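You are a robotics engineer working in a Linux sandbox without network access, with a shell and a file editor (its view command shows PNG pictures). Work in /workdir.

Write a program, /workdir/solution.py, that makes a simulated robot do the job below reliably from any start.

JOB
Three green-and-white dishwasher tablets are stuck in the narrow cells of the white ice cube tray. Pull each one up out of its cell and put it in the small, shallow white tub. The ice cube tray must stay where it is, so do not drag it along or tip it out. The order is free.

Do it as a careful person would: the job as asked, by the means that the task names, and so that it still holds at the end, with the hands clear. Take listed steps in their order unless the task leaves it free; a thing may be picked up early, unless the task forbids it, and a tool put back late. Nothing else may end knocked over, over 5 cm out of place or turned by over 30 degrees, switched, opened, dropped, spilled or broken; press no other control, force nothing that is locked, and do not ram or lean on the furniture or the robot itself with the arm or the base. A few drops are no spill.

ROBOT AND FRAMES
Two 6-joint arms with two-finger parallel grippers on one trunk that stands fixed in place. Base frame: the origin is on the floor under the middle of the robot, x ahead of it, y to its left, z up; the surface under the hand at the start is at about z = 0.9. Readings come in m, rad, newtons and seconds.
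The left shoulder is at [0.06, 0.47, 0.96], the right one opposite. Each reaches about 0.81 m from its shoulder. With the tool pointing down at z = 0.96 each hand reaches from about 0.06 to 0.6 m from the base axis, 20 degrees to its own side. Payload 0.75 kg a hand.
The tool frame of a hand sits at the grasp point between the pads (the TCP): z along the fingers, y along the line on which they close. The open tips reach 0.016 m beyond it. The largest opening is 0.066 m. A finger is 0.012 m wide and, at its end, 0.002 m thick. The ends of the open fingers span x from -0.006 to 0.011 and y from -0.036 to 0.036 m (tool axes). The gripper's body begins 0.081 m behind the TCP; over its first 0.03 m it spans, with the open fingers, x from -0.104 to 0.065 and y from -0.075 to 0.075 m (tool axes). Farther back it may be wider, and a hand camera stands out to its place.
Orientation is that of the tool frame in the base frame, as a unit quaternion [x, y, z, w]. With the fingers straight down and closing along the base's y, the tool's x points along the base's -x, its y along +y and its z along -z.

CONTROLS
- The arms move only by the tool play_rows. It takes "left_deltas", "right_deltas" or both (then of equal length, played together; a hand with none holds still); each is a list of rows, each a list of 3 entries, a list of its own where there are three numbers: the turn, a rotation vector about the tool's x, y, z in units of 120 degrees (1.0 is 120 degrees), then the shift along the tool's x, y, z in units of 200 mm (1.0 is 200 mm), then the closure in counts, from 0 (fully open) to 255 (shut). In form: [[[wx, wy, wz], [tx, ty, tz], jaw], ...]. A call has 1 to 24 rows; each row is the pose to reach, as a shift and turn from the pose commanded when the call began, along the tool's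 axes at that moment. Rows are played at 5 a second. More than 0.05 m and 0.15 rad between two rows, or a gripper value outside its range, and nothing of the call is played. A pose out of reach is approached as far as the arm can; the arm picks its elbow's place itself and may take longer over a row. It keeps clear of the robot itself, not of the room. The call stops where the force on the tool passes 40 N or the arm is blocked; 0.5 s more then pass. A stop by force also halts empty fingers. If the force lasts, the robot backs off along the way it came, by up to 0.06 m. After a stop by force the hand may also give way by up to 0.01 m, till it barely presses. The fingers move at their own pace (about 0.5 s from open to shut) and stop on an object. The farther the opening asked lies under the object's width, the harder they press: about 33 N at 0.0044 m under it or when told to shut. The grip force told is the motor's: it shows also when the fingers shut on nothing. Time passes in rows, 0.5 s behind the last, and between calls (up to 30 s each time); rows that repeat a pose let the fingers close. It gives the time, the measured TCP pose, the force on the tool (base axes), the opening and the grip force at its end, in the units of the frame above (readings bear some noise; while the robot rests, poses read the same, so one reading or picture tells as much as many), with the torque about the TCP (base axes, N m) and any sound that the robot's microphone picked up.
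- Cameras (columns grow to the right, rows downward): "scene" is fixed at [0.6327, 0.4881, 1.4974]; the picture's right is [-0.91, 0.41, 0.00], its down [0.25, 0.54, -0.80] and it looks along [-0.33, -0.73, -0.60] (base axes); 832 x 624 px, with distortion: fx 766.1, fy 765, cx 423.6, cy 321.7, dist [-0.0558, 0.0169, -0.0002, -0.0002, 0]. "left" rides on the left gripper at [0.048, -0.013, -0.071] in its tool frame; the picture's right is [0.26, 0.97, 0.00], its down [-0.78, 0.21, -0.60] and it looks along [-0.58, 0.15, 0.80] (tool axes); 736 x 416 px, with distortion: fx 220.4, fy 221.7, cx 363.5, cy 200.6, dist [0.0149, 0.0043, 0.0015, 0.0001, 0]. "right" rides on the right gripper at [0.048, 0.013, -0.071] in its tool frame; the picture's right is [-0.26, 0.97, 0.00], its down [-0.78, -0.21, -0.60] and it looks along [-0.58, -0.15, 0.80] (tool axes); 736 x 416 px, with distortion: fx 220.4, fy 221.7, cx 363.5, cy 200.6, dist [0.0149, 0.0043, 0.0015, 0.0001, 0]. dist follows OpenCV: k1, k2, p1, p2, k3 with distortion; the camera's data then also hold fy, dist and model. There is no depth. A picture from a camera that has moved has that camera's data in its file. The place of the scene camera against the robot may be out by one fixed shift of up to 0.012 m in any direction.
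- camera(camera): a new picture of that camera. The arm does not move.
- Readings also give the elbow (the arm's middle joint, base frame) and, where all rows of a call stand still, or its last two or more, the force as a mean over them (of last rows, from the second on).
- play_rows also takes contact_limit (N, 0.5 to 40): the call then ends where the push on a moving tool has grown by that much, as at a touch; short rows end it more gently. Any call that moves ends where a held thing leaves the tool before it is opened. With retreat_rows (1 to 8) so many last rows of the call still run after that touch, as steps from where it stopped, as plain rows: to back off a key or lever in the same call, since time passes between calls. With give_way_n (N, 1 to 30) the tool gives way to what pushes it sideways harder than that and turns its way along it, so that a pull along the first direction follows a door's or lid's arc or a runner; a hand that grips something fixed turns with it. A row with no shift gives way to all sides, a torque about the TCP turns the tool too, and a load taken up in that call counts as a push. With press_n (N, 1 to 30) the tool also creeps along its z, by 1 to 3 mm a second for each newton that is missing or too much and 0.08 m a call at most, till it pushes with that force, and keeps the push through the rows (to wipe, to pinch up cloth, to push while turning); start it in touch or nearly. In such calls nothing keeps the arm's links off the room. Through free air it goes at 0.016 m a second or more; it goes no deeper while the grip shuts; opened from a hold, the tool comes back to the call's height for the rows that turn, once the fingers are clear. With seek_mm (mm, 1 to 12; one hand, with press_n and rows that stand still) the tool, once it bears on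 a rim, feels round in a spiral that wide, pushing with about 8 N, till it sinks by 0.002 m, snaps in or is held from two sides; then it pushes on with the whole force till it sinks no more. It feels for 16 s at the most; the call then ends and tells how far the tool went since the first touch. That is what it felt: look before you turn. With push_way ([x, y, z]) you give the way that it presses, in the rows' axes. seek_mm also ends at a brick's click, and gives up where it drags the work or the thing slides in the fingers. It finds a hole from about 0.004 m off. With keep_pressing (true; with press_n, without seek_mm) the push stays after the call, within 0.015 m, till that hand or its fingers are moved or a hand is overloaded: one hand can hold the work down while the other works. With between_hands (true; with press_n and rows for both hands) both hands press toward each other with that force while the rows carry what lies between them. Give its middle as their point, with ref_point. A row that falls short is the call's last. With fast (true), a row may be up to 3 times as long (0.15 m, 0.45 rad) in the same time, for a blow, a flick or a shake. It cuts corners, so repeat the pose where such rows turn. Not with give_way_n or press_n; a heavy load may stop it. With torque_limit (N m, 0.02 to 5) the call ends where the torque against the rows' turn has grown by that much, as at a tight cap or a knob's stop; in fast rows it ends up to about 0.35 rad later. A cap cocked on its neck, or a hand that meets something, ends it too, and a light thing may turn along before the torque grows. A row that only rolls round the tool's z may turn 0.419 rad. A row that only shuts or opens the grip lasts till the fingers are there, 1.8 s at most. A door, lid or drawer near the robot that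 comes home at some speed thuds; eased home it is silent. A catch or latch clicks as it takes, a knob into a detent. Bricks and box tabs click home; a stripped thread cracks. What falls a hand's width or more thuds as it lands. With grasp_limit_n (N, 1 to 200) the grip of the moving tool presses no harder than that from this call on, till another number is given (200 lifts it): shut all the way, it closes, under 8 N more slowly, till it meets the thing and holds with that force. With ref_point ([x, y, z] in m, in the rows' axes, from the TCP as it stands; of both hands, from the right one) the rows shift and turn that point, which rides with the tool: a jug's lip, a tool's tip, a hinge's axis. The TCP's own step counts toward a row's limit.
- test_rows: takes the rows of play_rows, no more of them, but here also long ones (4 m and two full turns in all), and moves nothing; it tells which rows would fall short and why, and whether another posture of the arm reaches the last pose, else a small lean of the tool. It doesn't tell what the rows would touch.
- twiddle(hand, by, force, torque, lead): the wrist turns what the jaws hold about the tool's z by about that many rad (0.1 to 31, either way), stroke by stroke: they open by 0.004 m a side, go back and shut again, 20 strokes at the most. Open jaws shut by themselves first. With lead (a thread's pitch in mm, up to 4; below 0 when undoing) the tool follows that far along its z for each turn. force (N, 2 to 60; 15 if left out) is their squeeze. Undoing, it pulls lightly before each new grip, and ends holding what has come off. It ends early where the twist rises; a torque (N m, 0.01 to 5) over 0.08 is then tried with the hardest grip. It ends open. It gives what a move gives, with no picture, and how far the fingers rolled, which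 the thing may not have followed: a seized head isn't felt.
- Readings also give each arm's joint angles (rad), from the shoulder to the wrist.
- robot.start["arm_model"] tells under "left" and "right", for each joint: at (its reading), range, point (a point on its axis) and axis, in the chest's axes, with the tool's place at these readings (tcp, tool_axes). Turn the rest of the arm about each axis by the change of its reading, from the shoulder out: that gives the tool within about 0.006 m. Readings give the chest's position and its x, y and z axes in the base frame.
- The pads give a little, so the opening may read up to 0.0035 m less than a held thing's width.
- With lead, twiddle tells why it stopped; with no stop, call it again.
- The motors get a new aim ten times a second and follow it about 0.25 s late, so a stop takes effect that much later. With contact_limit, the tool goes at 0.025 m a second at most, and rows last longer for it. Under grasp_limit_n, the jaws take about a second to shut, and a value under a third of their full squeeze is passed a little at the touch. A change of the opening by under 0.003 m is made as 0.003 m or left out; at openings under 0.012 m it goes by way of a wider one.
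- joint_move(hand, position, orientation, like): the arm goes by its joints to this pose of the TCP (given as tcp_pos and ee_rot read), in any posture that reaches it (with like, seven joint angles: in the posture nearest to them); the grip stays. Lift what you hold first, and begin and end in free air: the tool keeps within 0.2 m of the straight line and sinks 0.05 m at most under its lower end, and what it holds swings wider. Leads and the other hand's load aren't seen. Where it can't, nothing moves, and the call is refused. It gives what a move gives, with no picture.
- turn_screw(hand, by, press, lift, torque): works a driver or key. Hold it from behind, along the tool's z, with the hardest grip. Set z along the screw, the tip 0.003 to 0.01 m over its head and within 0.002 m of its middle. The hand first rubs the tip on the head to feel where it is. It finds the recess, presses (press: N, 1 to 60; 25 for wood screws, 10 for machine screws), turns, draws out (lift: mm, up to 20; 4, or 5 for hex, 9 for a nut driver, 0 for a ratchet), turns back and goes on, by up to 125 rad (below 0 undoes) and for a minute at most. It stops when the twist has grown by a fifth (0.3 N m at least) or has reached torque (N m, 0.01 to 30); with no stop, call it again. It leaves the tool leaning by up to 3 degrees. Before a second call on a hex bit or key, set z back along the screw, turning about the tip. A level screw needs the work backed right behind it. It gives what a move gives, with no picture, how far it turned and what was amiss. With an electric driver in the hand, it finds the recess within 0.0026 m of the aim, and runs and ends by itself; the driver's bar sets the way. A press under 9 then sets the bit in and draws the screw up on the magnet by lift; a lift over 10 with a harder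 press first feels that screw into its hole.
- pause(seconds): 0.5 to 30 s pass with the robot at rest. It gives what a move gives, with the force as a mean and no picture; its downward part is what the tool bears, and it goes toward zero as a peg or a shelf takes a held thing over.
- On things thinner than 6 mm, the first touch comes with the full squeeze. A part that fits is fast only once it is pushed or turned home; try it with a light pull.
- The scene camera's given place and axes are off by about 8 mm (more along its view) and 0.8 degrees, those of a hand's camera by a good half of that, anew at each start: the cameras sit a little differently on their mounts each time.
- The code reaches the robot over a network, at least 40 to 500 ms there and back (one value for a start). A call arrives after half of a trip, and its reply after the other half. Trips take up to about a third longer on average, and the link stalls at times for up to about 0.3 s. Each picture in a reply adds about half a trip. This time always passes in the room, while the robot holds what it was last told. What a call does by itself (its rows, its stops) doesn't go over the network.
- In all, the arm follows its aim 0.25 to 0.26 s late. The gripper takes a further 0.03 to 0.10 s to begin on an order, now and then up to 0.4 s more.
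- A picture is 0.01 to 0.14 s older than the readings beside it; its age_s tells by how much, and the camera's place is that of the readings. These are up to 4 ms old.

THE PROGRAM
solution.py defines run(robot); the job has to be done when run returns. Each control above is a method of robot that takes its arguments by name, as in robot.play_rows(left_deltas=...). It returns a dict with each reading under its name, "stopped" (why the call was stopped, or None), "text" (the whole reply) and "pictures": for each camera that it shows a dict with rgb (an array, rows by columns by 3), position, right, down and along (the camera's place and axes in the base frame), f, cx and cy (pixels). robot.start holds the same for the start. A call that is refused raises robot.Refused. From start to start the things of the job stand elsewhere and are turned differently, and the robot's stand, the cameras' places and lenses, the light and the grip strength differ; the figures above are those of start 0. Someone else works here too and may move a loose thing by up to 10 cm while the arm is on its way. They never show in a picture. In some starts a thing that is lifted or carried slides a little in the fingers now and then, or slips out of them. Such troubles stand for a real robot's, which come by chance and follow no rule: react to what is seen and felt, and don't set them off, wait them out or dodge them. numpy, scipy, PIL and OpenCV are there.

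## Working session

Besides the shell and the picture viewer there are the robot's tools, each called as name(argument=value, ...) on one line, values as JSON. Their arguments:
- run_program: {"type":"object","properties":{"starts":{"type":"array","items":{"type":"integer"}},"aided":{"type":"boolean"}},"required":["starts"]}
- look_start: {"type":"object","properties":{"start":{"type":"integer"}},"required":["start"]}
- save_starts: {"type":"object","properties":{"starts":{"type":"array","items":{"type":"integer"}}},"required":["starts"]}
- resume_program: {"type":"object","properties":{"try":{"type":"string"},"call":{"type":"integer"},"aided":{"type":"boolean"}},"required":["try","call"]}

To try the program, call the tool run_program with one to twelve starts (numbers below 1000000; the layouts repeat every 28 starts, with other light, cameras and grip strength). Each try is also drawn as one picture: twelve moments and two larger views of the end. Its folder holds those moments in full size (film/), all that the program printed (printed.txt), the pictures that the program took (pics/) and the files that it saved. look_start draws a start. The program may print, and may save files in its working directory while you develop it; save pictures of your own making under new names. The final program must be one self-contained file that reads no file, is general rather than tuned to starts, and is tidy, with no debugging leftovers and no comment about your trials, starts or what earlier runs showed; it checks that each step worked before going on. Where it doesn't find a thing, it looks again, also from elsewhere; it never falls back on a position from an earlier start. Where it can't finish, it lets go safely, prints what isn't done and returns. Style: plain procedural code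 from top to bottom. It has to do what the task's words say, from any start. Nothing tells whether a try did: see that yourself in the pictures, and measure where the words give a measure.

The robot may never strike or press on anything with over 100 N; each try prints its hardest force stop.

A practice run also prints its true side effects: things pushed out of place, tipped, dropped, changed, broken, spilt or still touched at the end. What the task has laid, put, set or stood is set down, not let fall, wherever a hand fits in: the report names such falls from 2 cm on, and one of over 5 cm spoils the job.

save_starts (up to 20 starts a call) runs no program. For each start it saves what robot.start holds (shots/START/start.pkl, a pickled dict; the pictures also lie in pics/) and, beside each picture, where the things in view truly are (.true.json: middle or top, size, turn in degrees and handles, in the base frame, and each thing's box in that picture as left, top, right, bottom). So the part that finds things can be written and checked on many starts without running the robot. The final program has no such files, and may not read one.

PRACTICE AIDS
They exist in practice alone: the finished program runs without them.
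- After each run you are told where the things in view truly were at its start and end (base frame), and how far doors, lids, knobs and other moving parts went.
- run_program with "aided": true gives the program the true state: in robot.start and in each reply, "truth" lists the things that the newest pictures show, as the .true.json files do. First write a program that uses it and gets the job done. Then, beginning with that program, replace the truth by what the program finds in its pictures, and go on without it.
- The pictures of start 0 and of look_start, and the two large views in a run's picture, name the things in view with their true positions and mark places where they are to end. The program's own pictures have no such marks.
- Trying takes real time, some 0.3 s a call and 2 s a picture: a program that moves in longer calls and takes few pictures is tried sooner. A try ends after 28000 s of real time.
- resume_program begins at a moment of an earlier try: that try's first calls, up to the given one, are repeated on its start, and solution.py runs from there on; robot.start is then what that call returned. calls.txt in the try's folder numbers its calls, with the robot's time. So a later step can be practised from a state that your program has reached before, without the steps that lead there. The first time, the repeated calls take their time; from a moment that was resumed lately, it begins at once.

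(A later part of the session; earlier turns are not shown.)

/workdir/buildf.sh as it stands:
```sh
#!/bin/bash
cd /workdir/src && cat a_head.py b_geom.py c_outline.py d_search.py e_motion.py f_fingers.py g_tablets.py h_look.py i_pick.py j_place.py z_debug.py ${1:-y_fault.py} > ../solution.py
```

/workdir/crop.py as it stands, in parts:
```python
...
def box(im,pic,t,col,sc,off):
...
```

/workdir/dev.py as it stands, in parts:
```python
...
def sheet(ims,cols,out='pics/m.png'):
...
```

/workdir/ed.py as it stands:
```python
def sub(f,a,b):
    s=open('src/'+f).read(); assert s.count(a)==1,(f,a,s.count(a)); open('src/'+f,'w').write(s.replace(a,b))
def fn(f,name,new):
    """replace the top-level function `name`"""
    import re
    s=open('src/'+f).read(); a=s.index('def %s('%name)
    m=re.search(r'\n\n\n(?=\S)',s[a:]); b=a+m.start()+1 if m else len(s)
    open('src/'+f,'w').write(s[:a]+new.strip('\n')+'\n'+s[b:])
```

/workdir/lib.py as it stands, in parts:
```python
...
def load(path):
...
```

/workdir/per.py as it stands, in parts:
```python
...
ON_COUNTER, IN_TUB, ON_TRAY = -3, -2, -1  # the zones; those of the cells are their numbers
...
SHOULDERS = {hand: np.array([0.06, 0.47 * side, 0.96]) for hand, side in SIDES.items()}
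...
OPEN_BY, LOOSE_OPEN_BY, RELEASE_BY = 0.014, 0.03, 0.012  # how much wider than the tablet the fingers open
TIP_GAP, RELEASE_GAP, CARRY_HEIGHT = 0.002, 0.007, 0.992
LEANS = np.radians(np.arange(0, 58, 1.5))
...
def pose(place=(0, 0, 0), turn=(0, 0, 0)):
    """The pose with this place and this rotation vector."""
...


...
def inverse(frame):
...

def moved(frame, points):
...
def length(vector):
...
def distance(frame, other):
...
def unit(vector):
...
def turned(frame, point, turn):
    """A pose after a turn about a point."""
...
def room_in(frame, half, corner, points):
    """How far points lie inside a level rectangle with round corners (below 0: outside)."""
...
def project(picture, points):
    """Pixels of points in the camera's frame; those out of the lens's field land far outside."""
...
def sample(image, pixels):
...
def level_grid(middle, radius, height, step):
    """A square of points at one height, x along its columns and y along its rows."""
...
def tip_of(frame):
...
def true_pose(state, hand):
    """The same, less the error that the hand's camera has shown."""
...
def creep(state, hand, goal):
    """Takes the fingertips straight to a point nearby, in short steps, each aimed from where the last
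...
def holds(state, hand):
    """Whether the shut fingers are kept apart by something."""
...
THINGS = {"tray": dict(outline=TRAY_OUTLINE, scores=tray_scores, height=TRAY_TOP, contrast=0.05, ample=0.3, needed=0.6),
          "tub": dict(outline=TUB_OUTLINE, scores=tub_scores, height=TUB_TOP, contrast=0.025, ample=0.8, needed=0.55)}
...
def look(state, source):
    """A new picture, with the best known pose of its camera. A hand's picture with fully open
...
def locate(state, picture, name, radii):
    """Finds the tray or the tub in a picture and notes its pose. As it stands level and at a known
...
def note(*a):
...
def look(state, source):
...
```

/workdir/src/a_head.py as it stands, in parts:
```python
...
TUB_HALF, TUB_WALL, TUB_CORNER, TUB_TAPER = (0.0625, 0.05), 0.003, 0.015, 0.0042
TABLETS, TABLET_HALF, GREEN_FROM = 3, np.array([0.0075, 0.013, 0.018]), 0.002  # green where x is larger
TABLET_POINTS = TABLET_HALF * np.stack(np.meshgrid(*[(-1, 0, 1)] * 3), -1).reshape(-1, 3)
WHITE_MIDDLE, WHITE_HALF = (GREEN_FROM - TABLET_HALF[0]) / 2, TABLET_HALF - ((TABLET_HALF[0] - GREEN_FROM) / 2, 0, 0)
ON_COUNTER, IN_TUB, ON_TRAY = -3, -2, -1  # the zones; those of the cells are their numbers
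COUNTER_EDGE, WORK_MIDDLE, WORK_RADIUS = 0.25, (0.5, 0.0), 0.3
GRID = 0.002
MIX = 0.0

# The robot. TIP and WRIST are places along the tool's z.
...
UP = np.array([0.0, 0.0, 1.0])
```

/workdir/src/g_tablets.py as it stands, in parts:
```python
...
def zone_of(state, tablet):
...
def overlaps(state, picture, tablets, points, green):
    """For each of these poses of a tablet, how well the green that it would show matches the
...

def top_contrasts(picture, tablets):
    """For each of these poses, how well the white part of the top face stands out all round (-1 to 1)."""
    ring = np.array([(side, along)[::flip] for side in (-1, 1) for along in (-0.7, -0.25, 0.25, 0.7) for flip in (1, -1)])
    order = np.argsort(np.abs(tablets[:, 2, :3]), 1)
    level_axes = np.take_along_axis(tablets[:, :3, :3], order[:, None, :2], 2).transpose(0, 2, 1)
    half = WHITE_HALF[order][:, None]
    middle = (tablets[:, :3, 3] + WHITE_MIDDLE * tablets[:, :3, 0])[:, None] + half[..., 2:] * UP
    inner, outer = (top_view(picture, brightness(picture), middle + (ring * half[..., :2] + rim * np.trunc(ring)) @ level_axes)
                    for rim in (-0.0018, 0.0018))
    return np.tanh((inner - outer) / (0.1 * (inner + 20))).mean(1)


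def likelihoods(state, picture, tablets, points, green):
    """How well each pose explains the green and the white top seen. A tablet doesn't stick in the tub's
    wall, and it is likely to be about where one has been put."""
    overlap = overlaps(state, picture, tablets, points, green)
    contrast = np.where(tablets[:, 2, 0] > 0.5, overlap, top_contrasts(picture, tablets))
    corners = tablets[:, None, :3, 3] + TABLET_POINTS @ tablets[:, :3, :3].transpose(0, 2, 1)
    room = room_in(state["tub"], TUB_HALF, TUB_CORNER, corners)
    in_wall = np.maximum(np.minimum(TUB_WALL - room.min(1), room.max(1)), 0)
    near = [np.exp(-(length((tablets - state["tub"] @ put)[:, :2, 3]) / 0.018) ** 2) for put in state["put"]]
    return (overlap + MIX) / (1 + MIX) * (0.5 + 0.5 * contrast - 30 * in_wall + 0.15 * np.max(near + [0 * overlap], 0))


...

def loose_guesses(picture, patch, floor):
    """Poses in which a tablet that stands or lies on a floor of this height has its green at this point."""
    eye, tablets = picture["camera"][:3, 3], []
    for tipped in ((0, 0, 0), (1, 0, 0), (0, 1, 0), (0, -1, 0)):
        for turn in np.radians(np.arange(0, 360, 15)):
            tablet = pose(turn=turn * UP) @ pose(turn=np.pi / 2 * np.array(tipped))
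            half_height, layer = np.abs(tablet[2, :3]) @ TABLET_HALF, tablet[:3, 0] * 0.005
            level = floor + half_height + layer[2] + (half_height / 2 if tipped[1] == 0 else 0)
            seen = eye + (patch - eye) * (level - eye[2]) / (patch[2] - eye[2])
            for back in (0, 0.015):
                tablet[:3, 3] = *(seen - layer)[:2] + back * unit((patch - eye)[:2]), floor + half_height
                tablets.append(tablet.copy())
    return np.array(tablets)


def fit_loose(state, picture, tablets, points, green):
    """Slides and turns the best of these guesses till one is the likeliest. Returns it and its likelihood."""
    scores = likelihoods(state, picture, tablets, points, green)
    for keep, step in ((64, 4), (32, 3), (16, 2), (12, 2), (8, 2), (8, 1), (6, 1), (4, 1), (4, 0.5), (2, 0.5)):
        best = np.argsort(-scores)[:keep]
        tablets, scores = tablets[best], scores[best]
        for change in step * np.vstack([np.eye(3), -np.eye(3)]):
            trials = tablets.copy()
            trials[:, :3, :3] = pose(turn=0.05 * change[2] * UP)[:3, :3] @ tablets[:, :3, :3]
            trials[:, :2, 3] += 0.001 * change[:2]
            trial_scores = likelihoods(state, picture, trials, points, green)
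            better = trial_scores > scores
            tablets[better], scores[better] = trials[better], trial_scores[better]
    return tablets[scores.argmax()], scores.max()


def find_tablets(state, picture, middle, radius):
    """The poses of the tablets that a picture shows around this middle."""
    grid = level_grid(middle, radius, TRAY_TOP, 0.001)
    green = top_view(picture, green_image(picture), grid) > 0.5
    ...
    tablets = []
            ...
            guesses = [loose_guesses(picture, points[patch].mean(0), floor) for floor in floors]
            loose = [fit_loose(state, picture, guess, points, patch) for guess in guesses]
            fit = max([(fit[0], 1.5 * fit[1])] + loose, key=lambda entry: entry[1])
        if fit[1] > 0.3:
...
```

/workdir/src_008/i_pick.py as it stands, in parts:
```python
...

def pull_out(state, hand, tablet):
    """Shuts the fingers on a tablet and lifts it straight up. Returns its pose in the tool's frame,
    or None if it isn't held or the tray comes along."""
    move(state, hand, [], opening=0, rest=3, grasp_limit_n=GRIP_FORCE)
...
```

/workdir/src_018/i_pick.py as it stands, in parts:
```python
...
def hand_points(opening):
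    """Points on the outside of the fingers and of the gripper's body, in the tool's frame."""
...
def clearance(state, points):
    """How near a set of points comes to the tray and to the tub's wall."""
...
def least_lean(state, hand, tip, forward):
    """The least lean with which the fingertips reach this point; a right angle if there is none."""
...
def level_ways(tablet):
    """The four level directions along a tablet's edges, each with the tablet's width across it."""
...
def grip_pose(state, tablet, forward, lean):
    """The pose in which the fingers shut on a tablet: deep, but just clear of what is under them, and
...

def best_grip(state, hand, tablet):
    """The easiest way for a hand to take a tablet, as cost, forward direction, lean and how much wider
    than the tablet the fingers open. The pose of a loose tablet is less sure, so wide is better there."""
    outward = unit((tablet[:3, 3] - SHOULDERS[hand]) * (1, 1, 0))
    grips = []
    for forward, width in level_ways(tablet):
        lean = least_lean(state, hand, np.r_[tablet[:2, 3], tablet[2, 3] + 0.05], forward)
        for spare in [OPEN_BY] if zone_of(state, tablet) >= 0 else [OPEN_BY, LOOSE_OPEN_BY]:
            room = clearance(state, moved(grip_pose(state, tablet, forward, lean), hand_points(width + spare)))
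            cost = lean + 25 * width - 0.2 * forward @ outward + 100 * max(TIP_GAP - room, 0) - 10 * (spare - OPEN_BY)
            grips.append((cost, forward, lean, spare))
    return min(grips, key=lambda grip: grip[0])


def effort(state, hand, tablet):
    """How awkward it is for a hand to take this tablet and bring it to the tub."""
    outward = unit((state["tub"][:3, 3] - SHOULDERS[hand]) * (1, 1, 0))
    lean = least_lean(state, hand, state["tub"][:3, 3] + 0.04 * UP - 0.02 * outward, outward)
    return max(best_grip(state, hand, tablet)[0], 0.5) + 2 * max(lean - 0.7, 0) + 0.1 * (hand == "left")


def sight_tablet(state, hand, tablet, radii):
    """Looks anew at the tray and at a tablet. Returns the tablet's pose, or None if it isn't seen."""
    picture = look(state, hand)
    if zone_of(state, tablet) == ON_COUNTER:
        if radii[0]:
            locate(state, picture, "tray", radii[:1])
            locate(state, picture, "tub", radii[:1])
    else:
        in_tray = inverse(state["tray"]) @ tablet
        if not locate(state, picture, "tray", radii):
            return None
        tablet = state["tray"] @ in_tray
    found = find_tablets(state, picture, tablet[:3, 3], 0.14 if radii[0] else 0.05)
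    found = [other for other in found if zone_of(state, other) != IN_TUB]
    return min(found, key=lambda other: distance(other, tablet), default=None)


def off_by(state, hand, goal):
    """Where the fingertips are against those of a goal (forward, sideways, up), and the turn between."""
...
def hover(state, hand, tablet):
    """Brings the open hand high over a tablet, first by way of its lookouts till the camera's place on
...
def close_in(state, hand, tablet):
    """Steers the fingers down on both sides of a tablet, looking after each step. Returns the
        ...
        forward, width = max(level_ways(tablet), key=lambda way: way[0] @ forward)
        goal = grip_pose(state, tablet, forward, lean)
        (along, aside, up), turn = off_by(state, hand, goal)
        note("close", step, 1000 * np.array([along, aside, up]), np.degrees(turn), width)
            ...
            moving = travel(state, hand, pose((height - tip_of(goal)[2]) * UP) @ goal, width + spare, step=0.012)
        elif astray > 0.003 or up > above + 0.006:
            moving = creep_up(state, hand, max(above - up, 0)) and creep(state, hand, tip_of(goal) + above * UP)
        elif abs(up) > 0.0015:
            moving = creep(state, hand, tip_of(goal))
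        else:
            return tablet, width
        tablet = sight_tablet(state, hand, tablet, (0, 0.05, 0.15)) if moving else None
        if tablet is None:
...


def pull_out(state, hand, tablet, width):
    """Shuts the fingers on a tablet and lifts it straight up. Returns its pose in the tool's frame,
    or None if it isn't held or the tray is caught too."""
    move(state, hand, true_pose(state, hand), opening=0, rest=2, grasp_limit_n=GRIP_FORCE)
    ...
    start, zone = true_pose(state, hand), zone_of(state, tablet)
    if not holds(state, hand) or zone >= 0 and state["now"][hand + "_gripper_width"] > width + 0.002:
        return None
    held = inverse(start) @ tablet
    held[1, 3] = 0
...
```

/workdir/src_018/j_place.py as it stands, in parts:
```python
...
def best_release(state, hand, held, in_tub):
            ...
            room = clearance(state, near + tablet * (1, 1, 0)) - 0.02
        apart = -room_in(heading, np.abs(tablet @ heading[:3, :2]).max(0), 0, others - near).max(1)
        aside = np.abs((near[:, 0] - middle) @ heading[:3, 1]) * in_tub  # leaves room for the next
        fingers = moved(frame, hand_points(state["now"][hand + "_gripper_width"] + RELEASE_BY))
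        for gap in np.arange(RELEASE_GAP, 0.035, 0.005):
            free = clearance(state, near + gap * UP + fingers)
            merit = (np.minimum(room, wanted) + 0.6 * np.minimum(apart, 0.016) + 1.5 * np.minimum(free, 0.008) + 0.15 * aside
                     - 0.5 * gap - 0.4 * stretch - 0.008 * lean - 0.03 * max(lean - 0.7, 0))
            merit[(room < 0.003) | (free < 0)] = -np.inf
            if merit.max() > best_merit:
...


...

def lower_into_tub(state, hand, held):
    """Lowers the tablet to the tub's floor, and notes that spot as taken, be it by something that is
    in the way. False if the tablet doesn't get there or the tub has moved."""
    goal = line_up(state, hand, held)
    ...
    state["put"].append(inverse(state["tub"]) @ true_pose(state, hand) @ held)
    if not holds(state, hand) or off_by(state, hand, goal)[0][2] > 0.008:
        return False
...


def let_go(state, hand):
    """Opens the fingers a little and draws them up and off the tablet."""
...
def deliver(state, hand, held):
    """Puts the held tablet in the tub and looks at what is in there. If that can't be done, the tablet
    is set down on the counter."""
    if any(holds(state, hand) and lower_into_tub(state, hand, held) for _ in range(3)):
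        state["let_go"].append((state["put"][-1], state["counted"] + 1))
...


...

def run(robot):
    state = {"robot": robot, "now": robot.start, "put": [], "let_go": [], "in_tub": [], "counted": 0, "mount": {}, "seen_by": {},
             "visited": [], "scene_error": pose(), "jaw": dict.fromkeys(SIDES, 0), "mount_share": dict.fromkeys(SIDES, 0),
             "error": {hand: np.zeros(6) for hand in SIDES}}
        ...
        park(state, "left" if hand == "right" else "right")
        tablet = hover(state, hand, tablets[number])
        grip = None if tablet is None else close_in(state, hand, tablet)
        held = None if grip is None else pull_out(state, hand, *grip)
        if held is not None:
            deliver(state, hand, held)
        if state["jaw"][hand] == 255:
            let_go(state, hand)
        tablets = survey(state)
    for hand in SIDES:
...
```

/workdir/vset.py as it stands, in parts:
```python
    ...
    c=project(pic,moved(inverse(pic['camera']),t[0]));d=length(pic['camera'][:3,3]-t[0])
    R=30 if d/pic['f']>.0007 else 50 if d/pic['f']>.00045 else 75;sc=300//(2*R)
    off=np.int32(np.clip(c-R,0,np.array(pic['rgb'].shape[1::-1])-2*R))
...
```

View /workdir/pics/m.png

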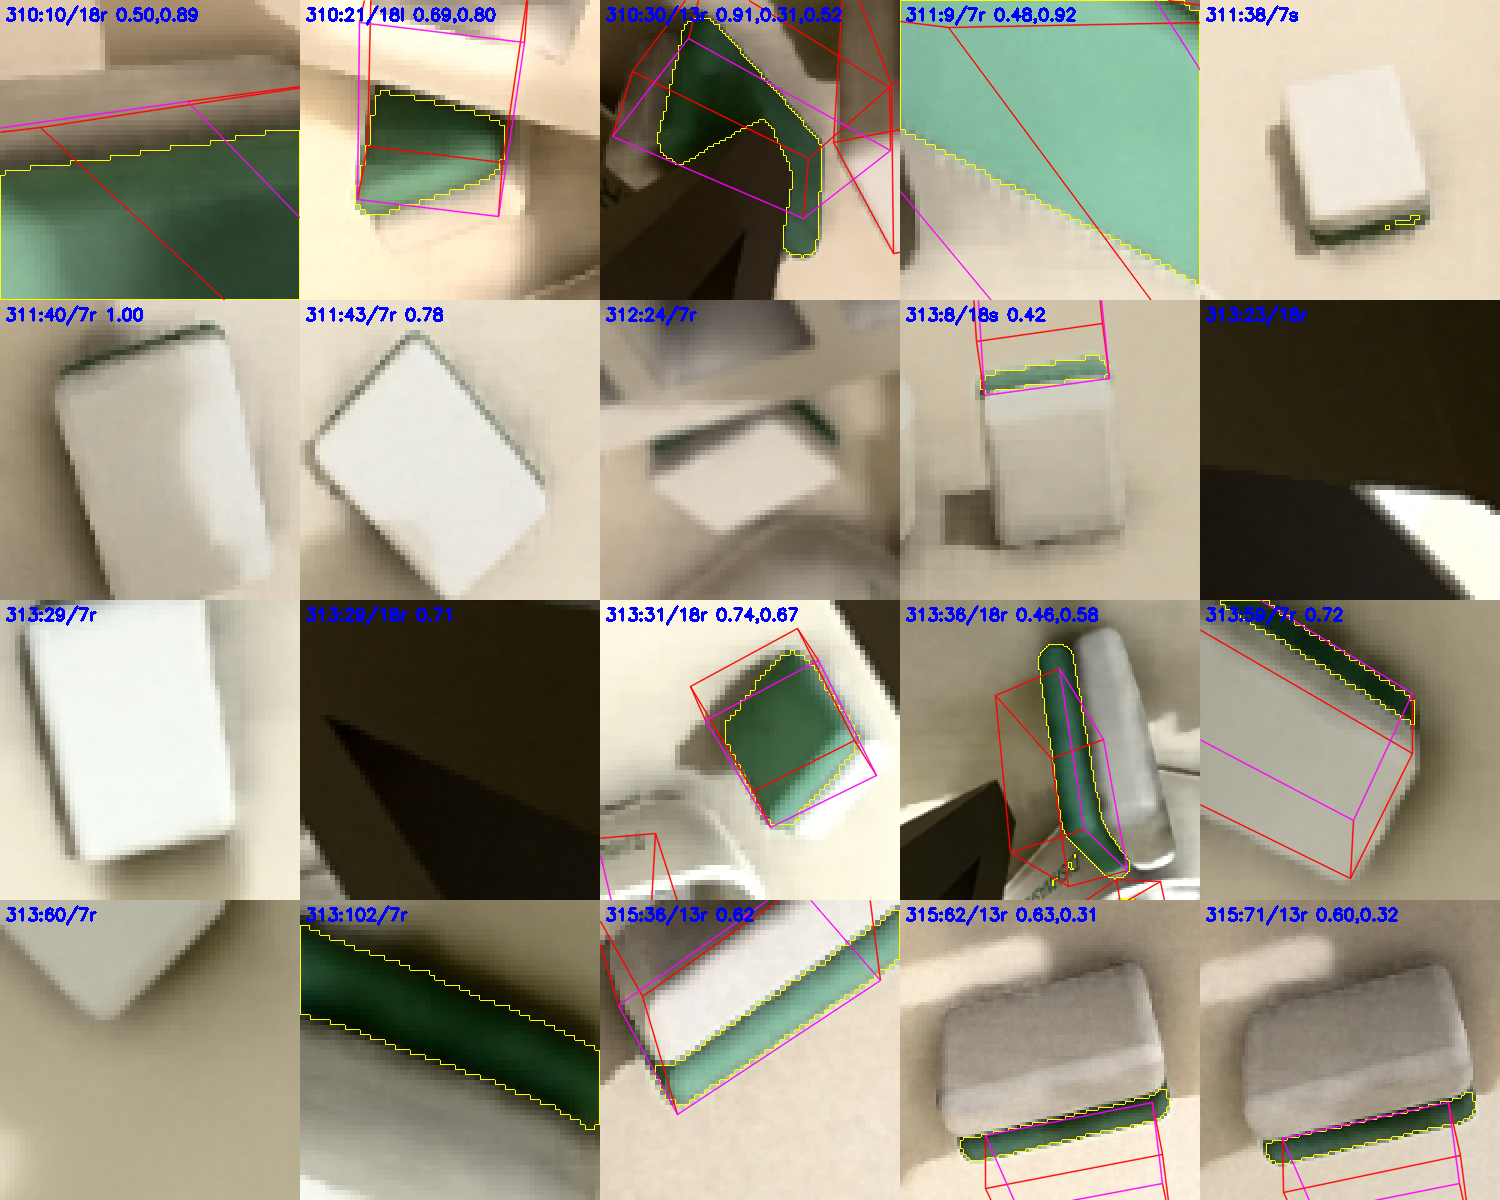

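```bash
cd /workdir && python - <<'EOF'
from ed import *
sub('a_head.py','''WHITE_MIDDLE, WHITE_HALF = (GREEN_FROM - TABLET_HALF[0]) / 2, TABLET_HALF - ((TABLET_HALF[0] - GREEN_FROM) / 2, 0, 0)
''','''TABLET_EDGES = np.array([np.roll((a, b, along), k) for a in (-1, 1) for b in (-1, 1) for k in range(3)
                         for along in (-0.6, -0.2, 0.2, 0.6)])  # points on them, in half sizes
''')
fn('g_tablets.py','top_contrasts','''def silhouettes(picture, tablets):
    """For each of these poses of a tablet, how much of its silhouette lies on a change of colour (0 to 1)."""
    if "tints" not in picture:
        colours = np.log(cv2.GaussianBlur(np.float32(picture["rgb"]), (0, 0), 0.6) + 20)
        picture["tints"] = np.dstack([colours[..., 1], 2.5 * (colours[..., 2] - colours[..., 0])])
    frames, outward = inverse(picture["camera"]) @ tablets, np.trunc(TABLET_EDGES)
    eyes = -frames[:, None, :3, 3] @ frames[:, :3, :3]
    on_silhouette = (eyes * outward > TABLET_HALF).sum(-1) == 1
    weights = on_silhouette * length(np.cross(unit(eyes), TABLET_HALF * (outward == 0)))
    inner, outer = (sample(picture["tints"], project(picture, frames[:, None, :3, 3] + points @ frames[:, :3, :3].transpose(0, 2, 1)))
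                    for points in (TABLET_EDGES * TABLET_HALF + rim * outward for rim in (-0.0018, 0.001)))
    return (np.tanh(length(inner - outer) / 0.15) * weights).sum(1) / weights.sum(1)
''')
fn('g_tablets.py','likelihoods','''def likelihoods(state, picture, tablets, points, green):
    """How well each pose explains the green and the edges seen. A tablet doesn't stick in the tub's
    wall, and it is likely to be about where one has been put."""
    corners = tablets[:, None, :3, 3] + TABLET_POINTS @ tablets[:, :3, :3].transpose(0, 2, 1)
    room = room_in(state["tub"], TUB_HALF, TUB_CORNER, corners)
    in_wall = np.maximum(np.minimum(TUB_WALL - room.min(1), room.max(1)), 0)
    near = [np.exp(-(length((tablets - state["tub"] @ put)[:, :2, 3]) / 0.018) ** 2) for put in state["put"]]
    weights = 0.1 + silhouettes(picture, tablets) - 30 * in_wall + 0.15 * np.max(near + [0 * in_wall], 0)
    return weights * (overlaps(state, picture, tablets, points, green) + MIX) / (1 + MIX)
''')
fn('g_tablets.py','fit_loose','''def climb(tablets, score):
    """Slides and turns the best of these poses till one scores highest. Returns it and its score."""
    scores = score(tablets)
    for keep, step in ((64, 4), (32, 3), (16, 2), (12, 2), (8, 2), (8, 1), (6, 1), (4, 1), (4, 0.5), (2, 0.5)):
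        best = np.argsort(-scores)[:keep]
        tablets, scores = tablets[best], scores[best]
        for change in step * np.vstack([np.eye(3), -np.eye(3)]):
            trials = tablets.copy()
            trials[:, :3, :3] = pose(turn=0.05 * change[2] * UP)[:3, :3] @ tablets[:, :3, :3]
            trials[:, :2, 3] += 0.001 * change[:2]
            trial_scores = score(trials)
            better = trial_scores > scores
            tablets[better], scores[better] = trials[better], trial_scores[better]
    return tablets[scores.argmax()], scores.max()
''')
sub('g_tablets.py','''            loose = [fit_loose(state, picture, guess, points, patch) for guess in guesses]
''','''            loose = [climb(guess, lambda poses: likelihoods(state, picture, poses, points, patch)) for guess in guesses]
''')
EOF
./build.sh; python evl.py loose | head -1 & python evl.py tub; wait; python evl.py loose 0.3 | head -1 & python evl.py tub 0.3; wait; python vset.py 310:8/18 310:21/18 310:30/13 310:38/13 310:41/13 311:39/7 311:27/7 312:36/7 313:8/18 313:22/18 313:28/7 313:32/7 313:31/18 313:36/18 313:59/7 313:37/18 313:99/7 315:37/13 315:62/13 315:71/13
```

```text
{'big': 8, 'count<': 7, 'count=': 88, 'e<10': 14, 'e<5': 142} 97s

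{'miss': 33, 'off': 46, 'ok': 85, 'type': 4} 112s
{'big': 9, 'count<': 7, 'count=': 88, 'e<10': 8, 'e<5': 147} 101s

{'miss': 32, 'off': 49, 'ok': 82, 'type': 5} 116sTraceback (most recent call last):
  File "/workdir/vset.py", line 7, in <module>
    n,z=a.split('/');o=S[n];st=dict(o['st'],dbg=[]);pic=dict(o['pic']);pic['rgb']=cv2.imdecode(pic['rgb'],1)
                       ~^^^
KeyError: '313:28'
```

View /workdir/pics/m.png

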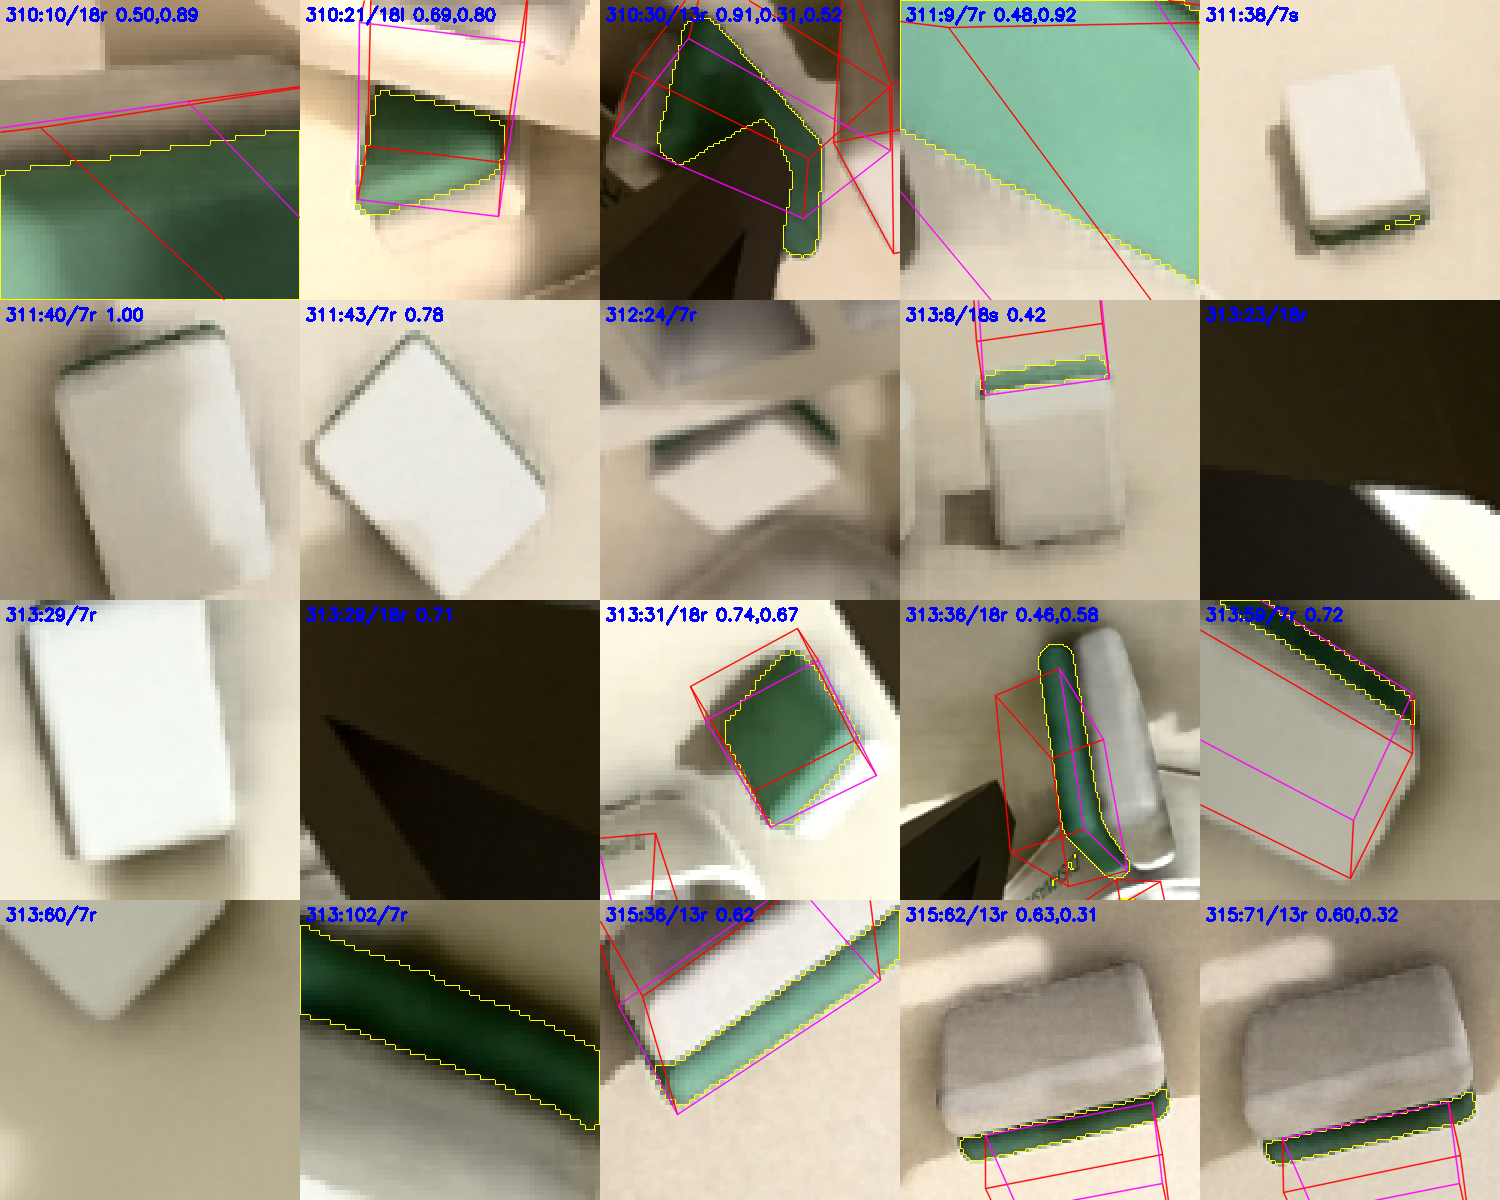

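```bash
cd /workdir && sed -i "s/    n,z=a.split('\/');o=S\[n\]/    n,z=a.split('\/')\n    if n not in S: continue\n    o=S[n]/; s/else 75;sc=300\/\/(2\*R)/else 75 if d\/pic['f']>.00033 else 150;sc=300\/\/(2*R)/" vset.py && sed -i "s/>.0007 else 50 if d\/pic\['f'\]>.00045 else 75 if d\/pic\['f'\]>.00033/>.0009 else 50 if d\/pic['f']>.0006 else 75 if d\/pic['f']>.0005/" vset.py && python vset.py 310:8/18 310:38/13 310:41/13 311:39/7 311:27/7 312:36/7 313:8/18 313:22/18 313:32/7 313:31/18 313:36/18 313:59/7 313:37/18 313:99/7 313:102/7 315:62/13 315:71/13 && echo done
```

```text
done
```

View /workdir/pics/m.png

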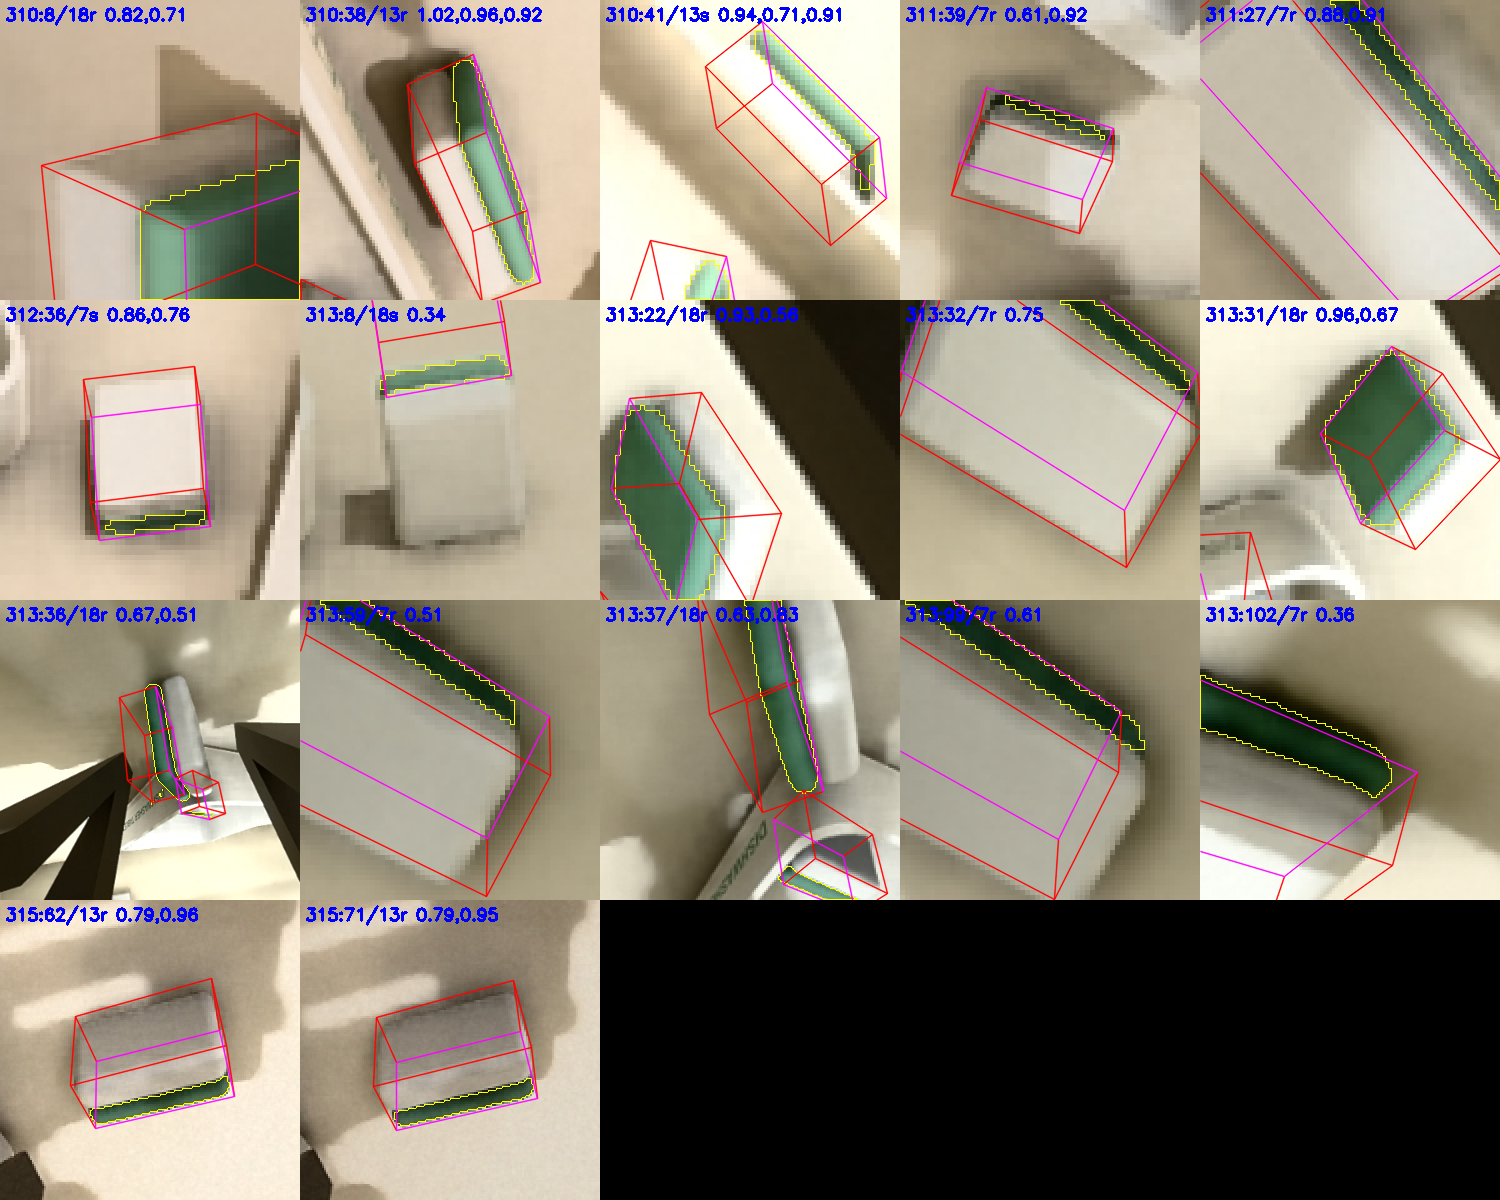

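```bash
cd /workdir && python - <<'EOF'
from ed import *
sub('a_head.py','GRID = 0.002\nMIX = 0.0\n','GRID = 0.002\n')
sub('g_tablets.py','''    return weights * (overlaps(state, picture, tablets, points, green) + MIX) / (1 + MIX)
''','''    return weights * (0.15 + 0.85 * overlaps(state, picture, tablets, points, green))
''')
fn('g_tablets.py','loose_guesses','''def loose_guesses(picture, patch, floor):
    """Poses in which a tablet that stands or lies on a floor of this height shows its green at this point,
    in whole or with its foot hidden."""
    eye, tablets = picture["camera"][:3, 3], []
    layer = np.array([(TABLET_HALF[0] - GREEN_FROM) / 2, *TABLET_HALF[1:]])
    for tipped in ((0, 0, 0), (1, 0, 0), (0, 1, 0), (0, -1, 0)):
        for turn in np.radians(np.arange(0, 360, 15)):
            axes = pose(turn=turn * UP) @ pose(turn=np.pi / 2 * np.array(tipped))
            view = np.maximum((eye - patch) @ axes[:3, :3], (1e-6, -9, -9))
            green = moved(axes, view / (np.abs(view) @ (1 / layer)) + (GREEN_FROM + layer[0], 0, 0))
            height = floor + np.abs(axes[2, :3]) @ TABLET_HALF
            for level in height + green[2] + np.array([0, 0.008]):
                seen = eye + (patch - eye) * (level - eye[2]) / (patch[2] - eye[2])
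                tablets.append(pose((*(seen - green)[:2], height)) @ axes)
    return np.array(tablets)
''')
s=open('src/g_tablets.py').read()
s+='''

def follow_tablet(picture, tablet):
    """A loose tablet near where it was, by its silhouette alone, as from above it may show no green."""
    spots = level_grid((0, 0), 0.018, 0, 0.002).reshape(-1, 3)
    guesses = [pose(spot) @ turned(tablet, tablet[:3, 3], turn * UP) for turn in (-0.15, 0, 0.15) for spot in spots]
    tablet, score = climb(np.array(guesses), lambda poses: silhouettes(picture, poses))
    note("follow", score)
    return tablet if score > 0.6 else None
'''
open('src/g_tablets.py','w').write(s)
EOF
./build.sh; python evl.py loose | cut -c1-900 & python evl.py tub; wait; cat > evf.py <<'EOF'
from dev import *
S=pickle.load(open('looseset.pkl','rb'));rng=np.random.default_rng(0);out=[];ims=[]
from crop import box
for o in S:
    if o['kind']!='loose' or o['tag']!='sight_tablet': continue
    pic=dict(o['pic']);pic['rgb']=cv2.imdecode(pic['rgb'],1)
    for t in o['T']:
        if t[3]!=ON_COUNTER or t[2]<170 or length(tip_of(true_pose(o['st'],pic['source']))[:2]-t[0][:2])>.03: continue
        g=pose(t[0]+np.r_[rng.normal(0,.004,2),0],np.radians(t[1]+rng.normal(0,4))*UP)@pose(turn=(0,np.pi/2,0))
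        per.TXT.clear();f=follow_tablet(pic,g);s=per.TXT[-1].split()[-1]
        per.TXT.clear();follow_tablet(pic,pose((0.0,-0.05,0))@g);s2=per.TXT[-1].split()[-1]
        out.append('%s %s(%s) %s'%(o['name'][9:],s,s2,'-' if f is None else '%.0f'%(1000*length(f[:2,3]-t[0][:2]))))
        if f is not None:
            c=project(pic,moved(inverse(pic['camera']),t[0]));R=90;off=np.int32(np.clip(c-R,0,np.array(pic['rgb'].shape[1::-1])-2*R))
            im=pic['rgb'][off[1]:off[1]+2*R,off[0]:off[0]+2*R,::-1].copy();box(im,pic,f,(0,0,255),1,off);ims.append(im)
print('; '.join(out));sheet(ims[:40],8)
EOF
python evf.py
```

```text
{'big': 7, 'count<': 7, 'count=': 88, 'e<10': 8, 'e<5': 149} 95s

{'miss': 32, 'off': 50, 'ok': 82, 'type': 4} 110s
310:8r 12 z18/18 s0.86; 310:11r 11 z13/18 s0.74; 310:18r 10 z18/18 s0.65; 310:20l 12 z18/18 s0.62; 310:21l 4 z7/18 s0.81; 310:24l 12 z13/18 s0.84; 310:38r 9 z13/13 s1.03; 310:41s 9 z13/13 s0.74; 311:38s miss z7; 311:40r miss z7; 311:41r miss z7; 311:42r miss z7; 311:43r miss z7; 311:44r miss z7; 311:50r miss z7; 311:51r miss z7; 311:57r miss z7; 311:58r miss z7; 311:62r miss z7; 311:63r miss z7; 311:70r miss z7; 312:8r 8 z7/7 s0.86; 312:24r miss z7; 312:35r miss z7; 313:9r 9 z18/18 s0.93; 313:10r 9 z18/18 s0.99; 313:11r 9 z18/18 s0.94; 313:12r 8 z18/18 s0.94; 313:22r 15 z18/18 s0.95; 313:23r miss z18; 313:24r miss z18; 313:25r miss z18; 313:29r miss z7; 313:29r miss z18; 313:30r miss z7; 313:30r miss z18; 313:31r miss z7; 313:31r 10 z18/18 s0.97; 313:32r 9 z7/7 s0.83; 313:33r 10 z18/18 s0.57; 313:34r 9 z18/18 s0.70; 313:35r 9 z18/18 s0.79; 313:36r 13 z18/18 s0.70; 313:41r 9 z18/18 s0.89;
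311:40 0.907(0.456) 4; 311:41 0.937(0.432) 1; 311:42 0.931(0.495) 3; 311:43 0.95(0.311) 5; 311:44 0.947(0.482) 1; 311:50 0.957(0.367) 5; 311:51 0.954(0.463) 1; 311:57 0.925(0.388) 4; 311:58 0.95(0.454) 2; 311:62 0.936(0.455) 1; 311:63 0.931(0.451) 2; 311:70 0.93(0.436) 2; 312:8 0.995(0.734) 7; 312:9 0.972(0.757) 6; 312:10 0.973(0.886) 8; 312:12 0.991(0.722) 6; 312:13 0.982(0.794) 6; 312:16 0.919(0.738) 7; 312:20 0.996(0.742) 5; 312:22 0.977(0.82) 6; 312:37 0.991(0.674) 2; 312:38 0.973(0.764) 5; 312:39 0.991(0.801) 6; 312:41 0.964(0.747) 6; 312:42 0.965(0.759) 6; 312:45 0.985(0.695) 5; 313:29 0.989(0.623) 4; 313:30 0.972(0.58) 15; 313:31 0.973(0.585) 17; 313:49 0.989(0.651) 15; 313:58 0.974(0.609) 17; 313:116 0.985(0.575) 10
```

```bash
cd /workdir && python notes.py 018_start315 44 56 | cut -c1-260 | grep -v "^\[[0-9]*\] tub:[srl]:[0-9.]* \(tub:[srl]:[0-9.]* \)*$"; cat runs/01[2-8]*/notes.txt | grep " shut " | awk '{printf "%.1f\n", $3*1000}' | sort -n | uniq -c | tr '\n' ';' | tr -s ' '; python - <<'EOF'
from ed import *
sub('g_tablets.py','score > 0.6','score > 0.85')
fn('i_pick.py','best_grip','''def best_grip(state, hand, tablet):
    """The easiest way for a hand to take a tablet, as cost, forward direction, lean and how much wider
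    than the tablet the fingers open. For a loose tablet, whose pose is less sure, wide is better, and more
    lean may keep the fingers off a wall. What has been tried in vain costs more."""
    outward = unit((tablet[:3, 3] - SHOULDERS[hand]) * (1, 1, 0))
    tried = [way * (who == hand) for who, way, where in state["tried"] if distance(where, tablet) < 0.025]
    options = [(0, OPEN_BY)]
    if zone_of(state, tablet) < 0:
        options = [(more, spare) for more in (0, 0.2, 0.4) for spare in (OPEN_BY, LOOSE_OPEN_BY)]
    grips = []
    for forward, width in level_ways(tablet):
        least = least_lean(state, hand, np.r_[tablet[:2, 3], tablet[2, 3] + 0.05], forward)
        for lean, spare in np.add(options, (least, 0)):
            room = clearance(state, moved(grip_pose(state, tablet, forward, lean), hand_points(width + spare)))
            cost = (lean + 25 * width - 0.2 * forward @ outward - 10 * spare + 60 * max(0.008 - room, 0) + (room < 0)
                    + 3 * (lean > LEANS[-1]) + sum(0.2 + 0.4 * (way @ forward > 0.9) for way in tried))
            grips.append((cost, forward, lean, spare))
    return min(grips, key=lambda grip: grip[0])
''')
sub('i_pick.py','max(best_grip(state, hand, tablet)[0], 0.5)','max(best_grip(state, hand, tablet)[0], 0.72)')
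fn('i_pick.py','sight_tablet','''def sight_tablet(state, hand, tablet, radii):
    """Looks anew at the tray and at a tablet. Returns the tablet's pose, or None if it isn't seen."""
    picture, zone = look(state, hand), zone_of(state, tablet)
    if zone == ON_COUNTER:
        for name in THINGS:
            locate(state, picture, name, radii[:1])
    else:
        in_tray = inverse(state["tray"]) @ tablet
        if not locate(state, picture, "tray", radii):
            return None
        tablet = state["tray"] @ in_tray
    found = find_tablets(state, picture, tablet[:3, 3], 0.14 if radii[0] else 0.07)
    found = [other for other in found if zone_of(state, other) != IN_TUB]
    if zone < 0 and not any(distance(other, tablet) < 0.025 for other in found):
        found += follow_tablet(picture, tablet)
    nearest = min(found, key=lambda other: distance(other, tablet), default=None)
    return nearest if radii[0] or found and distance(nearest, tablet) < 0.04 else None
''')
sub('g_tablets.py','return tablet if score > 0.85 else None','return [tablet] if score > 0.85 else []')
sub('g_tablets.py','"""A loose tablet near where it was, by its silhouette alone, as from above it may show no green."""','"""Finds a loose tablet, or none, near where it was. It may show no green, so its silhouette has to do."""')
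sub('i_pick.py','''        return None
    for step in range(14):
''','''        return None
    raised = 0
    for step in range(14):
''')
sub('i_pick.py','''        goal = grip_pose(state, tablet, forward, lean)
        (along''','''        goal = pose(raised * UP) @ grip_pose(state, tablet, forward, lean)
        (along''')
sub('i_pick.py','elif astray > 0.003 or','elif astray > 0.22 * spare or')
sub('i_pick.py','''            moving = creep(state, hand, tip_of(goal))
''','''            if not creep(state, hand, tip_of(goal)):  # the fingertips have met the ground a little early
                raised += max(off_by(state, hand, goal)[0][2], 0) + TIP_GAP
            moving = raised < 0.4 * above
''')
sub('i_pick.py','''def pull_out(state, hand, tablet, width):
    """Shuts the fingers on a tablet and lifts it straight up. Returns its pose in the tool's frame,
    or None if it isn't held or the tray is caught too."""''','''def pull_out(state, hand, tablet):
    """Shuts the fingers on a tablet and lifts it straight up. Returns its pose in the tool's frame,
    or None if it isn't held or something else is caught too."""''')
sub('i_pick.py','''    if not holds(state, hand) or zone >= 0 and state["now"][hand + "_gripper_width"] > width + 0.002:
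        return None
''','''    given = 2 * TABLET_HALF - state["now"][hand + "_gripper_width"]
    if not ((given > -0.0012) & (given < 0.004)).any():
        return None
''')
sub('i_pick.py','''Returns the
    tablet's pose and its width between them, or None."""''','''Returns the
    tablet's pose, or None."""''')
sub('i_pick.py','            return tablet, width\n','            return tablet\n')
# release
sub('j_place.py','''        apart = -room_in(heading, np.abs(tablet @ heading[:3, :2]).max(0), 0, others - near).max(1)
        aside = np.abs((near[:, 0] - middle) @ heading[:3, 1]) * in_tub  # leaves room for the next
        fingers = moved(frame, hand_points(state["now"][hand + "_gripper_width"] + RELEASE_BY))
''','''        fingers = moved(frame, hand_points(state["now"][hand + "_gripper_width"] + RELEASE_BY))
        low = np.vstack([tablet, fingers[fingers[:, 2] + RELEASE_GAP < 2 * TABLET_HALF[2]]]) @ heading[:3, :2]
        footprint = heading @ pose((*(low.max(0) + low.min(0)) / 2, 0))
        apart = -room_in(footprint, np.ptp(low, axis=0) / 2, 0, others - near).max(1)
        aside = np.abs((near[:, 0] - middle) @ heading[:3, 1]) * in_tub  # leaves room for the next
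''')
sub('j_place.py','''def lower_into_tub(state, hand, held):
    """Lowers the tablet to the tub's floor, and notes that spot as taken, be it by something that is
    in the way. False if the tablet doesn't get there or the tub has moved."""''','''def lower_into_tub(state, hand, held, short_by):
    """Lowers the tablet to the tub's floor, and notes that spot as taken, be it by something that is
    in the way. False if the tablet stays short of it by more than this or the tub has moved."""''')
sub('j_place.py','off_by(state, hand, goal)[0][2] > 0.008:','off_by(state, hand, goal)[0][2] > short_by:')
sub('j_place.py','lower_into_tub(state, hand, held) for _ in range(3)):','lower_into_tub(state, hand, held, short_by) for short_by in (0.008, 0.013, 0.021)):')
sub('j_place.py','''        tablet = hover(state, hand, tablets[number])
        grip = None if tablet is None else close_in(state, hand, tablet)
        held = None if grip is None else pull_out(state, hand, *grip)
        if held is not None:
            deliver(state, hand, held)
        if state["jaw"][hand] == 255:
            let_go(state, hand)
''','''        fetch(state, hand, tablets[number])
''')
sub('j_place.py','''def run(robot):
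''','''def fetch(state, hand, tablet):
    """One attempt to bring a tablet to the tub, step by step as long as the steps work. It ends with open fingers."""
    attempt = hand, best_grip(state, hand, tablet)[1], tablet
    tablet = hover(state, hand, tablet)
    tablet = None if tablet is None else close_in(state, hand, tablet)
    held = None if tablet is None else pull_out(state, hand, tablet)
    if held is None:
        state["tried"].append(attempt)
    else:
        deliver(state, hand, held)
    if state["jaw"][hand] == 255:
        let_go(state, hand)


def run(robot):
''')
sub('j_place.py','"visited": [],','"visited": [], "tried": [],')
EOF
./build.sh
```

```text
[44] | close 6 [-1.2 -0.1 -0.5] 4.32 0.036 | shut 0.0355 19.1 ~z -16 -14 -12 -7 -5 -2 -0 | slack -11 
[46] tub:r:0.70 tub:r:0.70 tub:r:0.70 | release 24 [7. 25. 0. 9.1] 
[48] tub:r:0.59 tub:r:0.59 tub:r:0.59 | line [-3. -1.1 61.2] 2.64 ~z 29 30 25 23 21 20 15 14 8 6 -1 31 28 28 22 21 20 16 16 16 16 16 16 15 | slack 4 | slack 4 | slack 4 | slack -19 
[50] tub:r:0.70 tub:r:0.70 tub:r:0.70 | release 30 [7. 12.5 -7.3 10.5] 
[52] tub:r:0.63 tub:r:0.64 tub:r:0.64 | line [-4.1 0.6 64.2] 2.64 ~z 32 32 28 25 23 22 17 15 13 10 7 4 -2 30 27 26 26 26 26 26 26 26 | slack 0 | slack 0 | slack 0 | slack -21 
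[54] tub:r:0.65 tub:r:0.65 tub:r:0.65 | release 24 [7. 19.2 -9.4 8.8] 
[56] tub:r:0.65 tub:r:0.65 tub:r:0.65 | line [-3.3 1.3 64.3] 1.45 ~z 32 32 28 23 19 16 14 14 6 7 7 3 -1 31 28 27 26 26 25 25 25 25 | release 21 [7. 13.6 63.9 16.9] | slack 1 | slack 0 | slack 0 | slack -11 ~z 56 52 48 44 43 42 37 33 33 31 25 23 22 18 16 16 12 
 4 13.9; 41 14.0; 34 14.1; 21 14.2; 19 14.3; 1 14.4; 1 17.1; 1 17.5; 3 17.8; 1 19.0; 4 25.4; 3 25.5; 1 35.5;
```

```bash
cd /workdir && python - <<'EOF'
from ed import *
sub('i_pick.py','moving = raised < 0.4 * above','moving = raised < 0.008')
EOF
./build.sh; ./buildf.sh; python -c "import solution"
```

```text
(no output)
```

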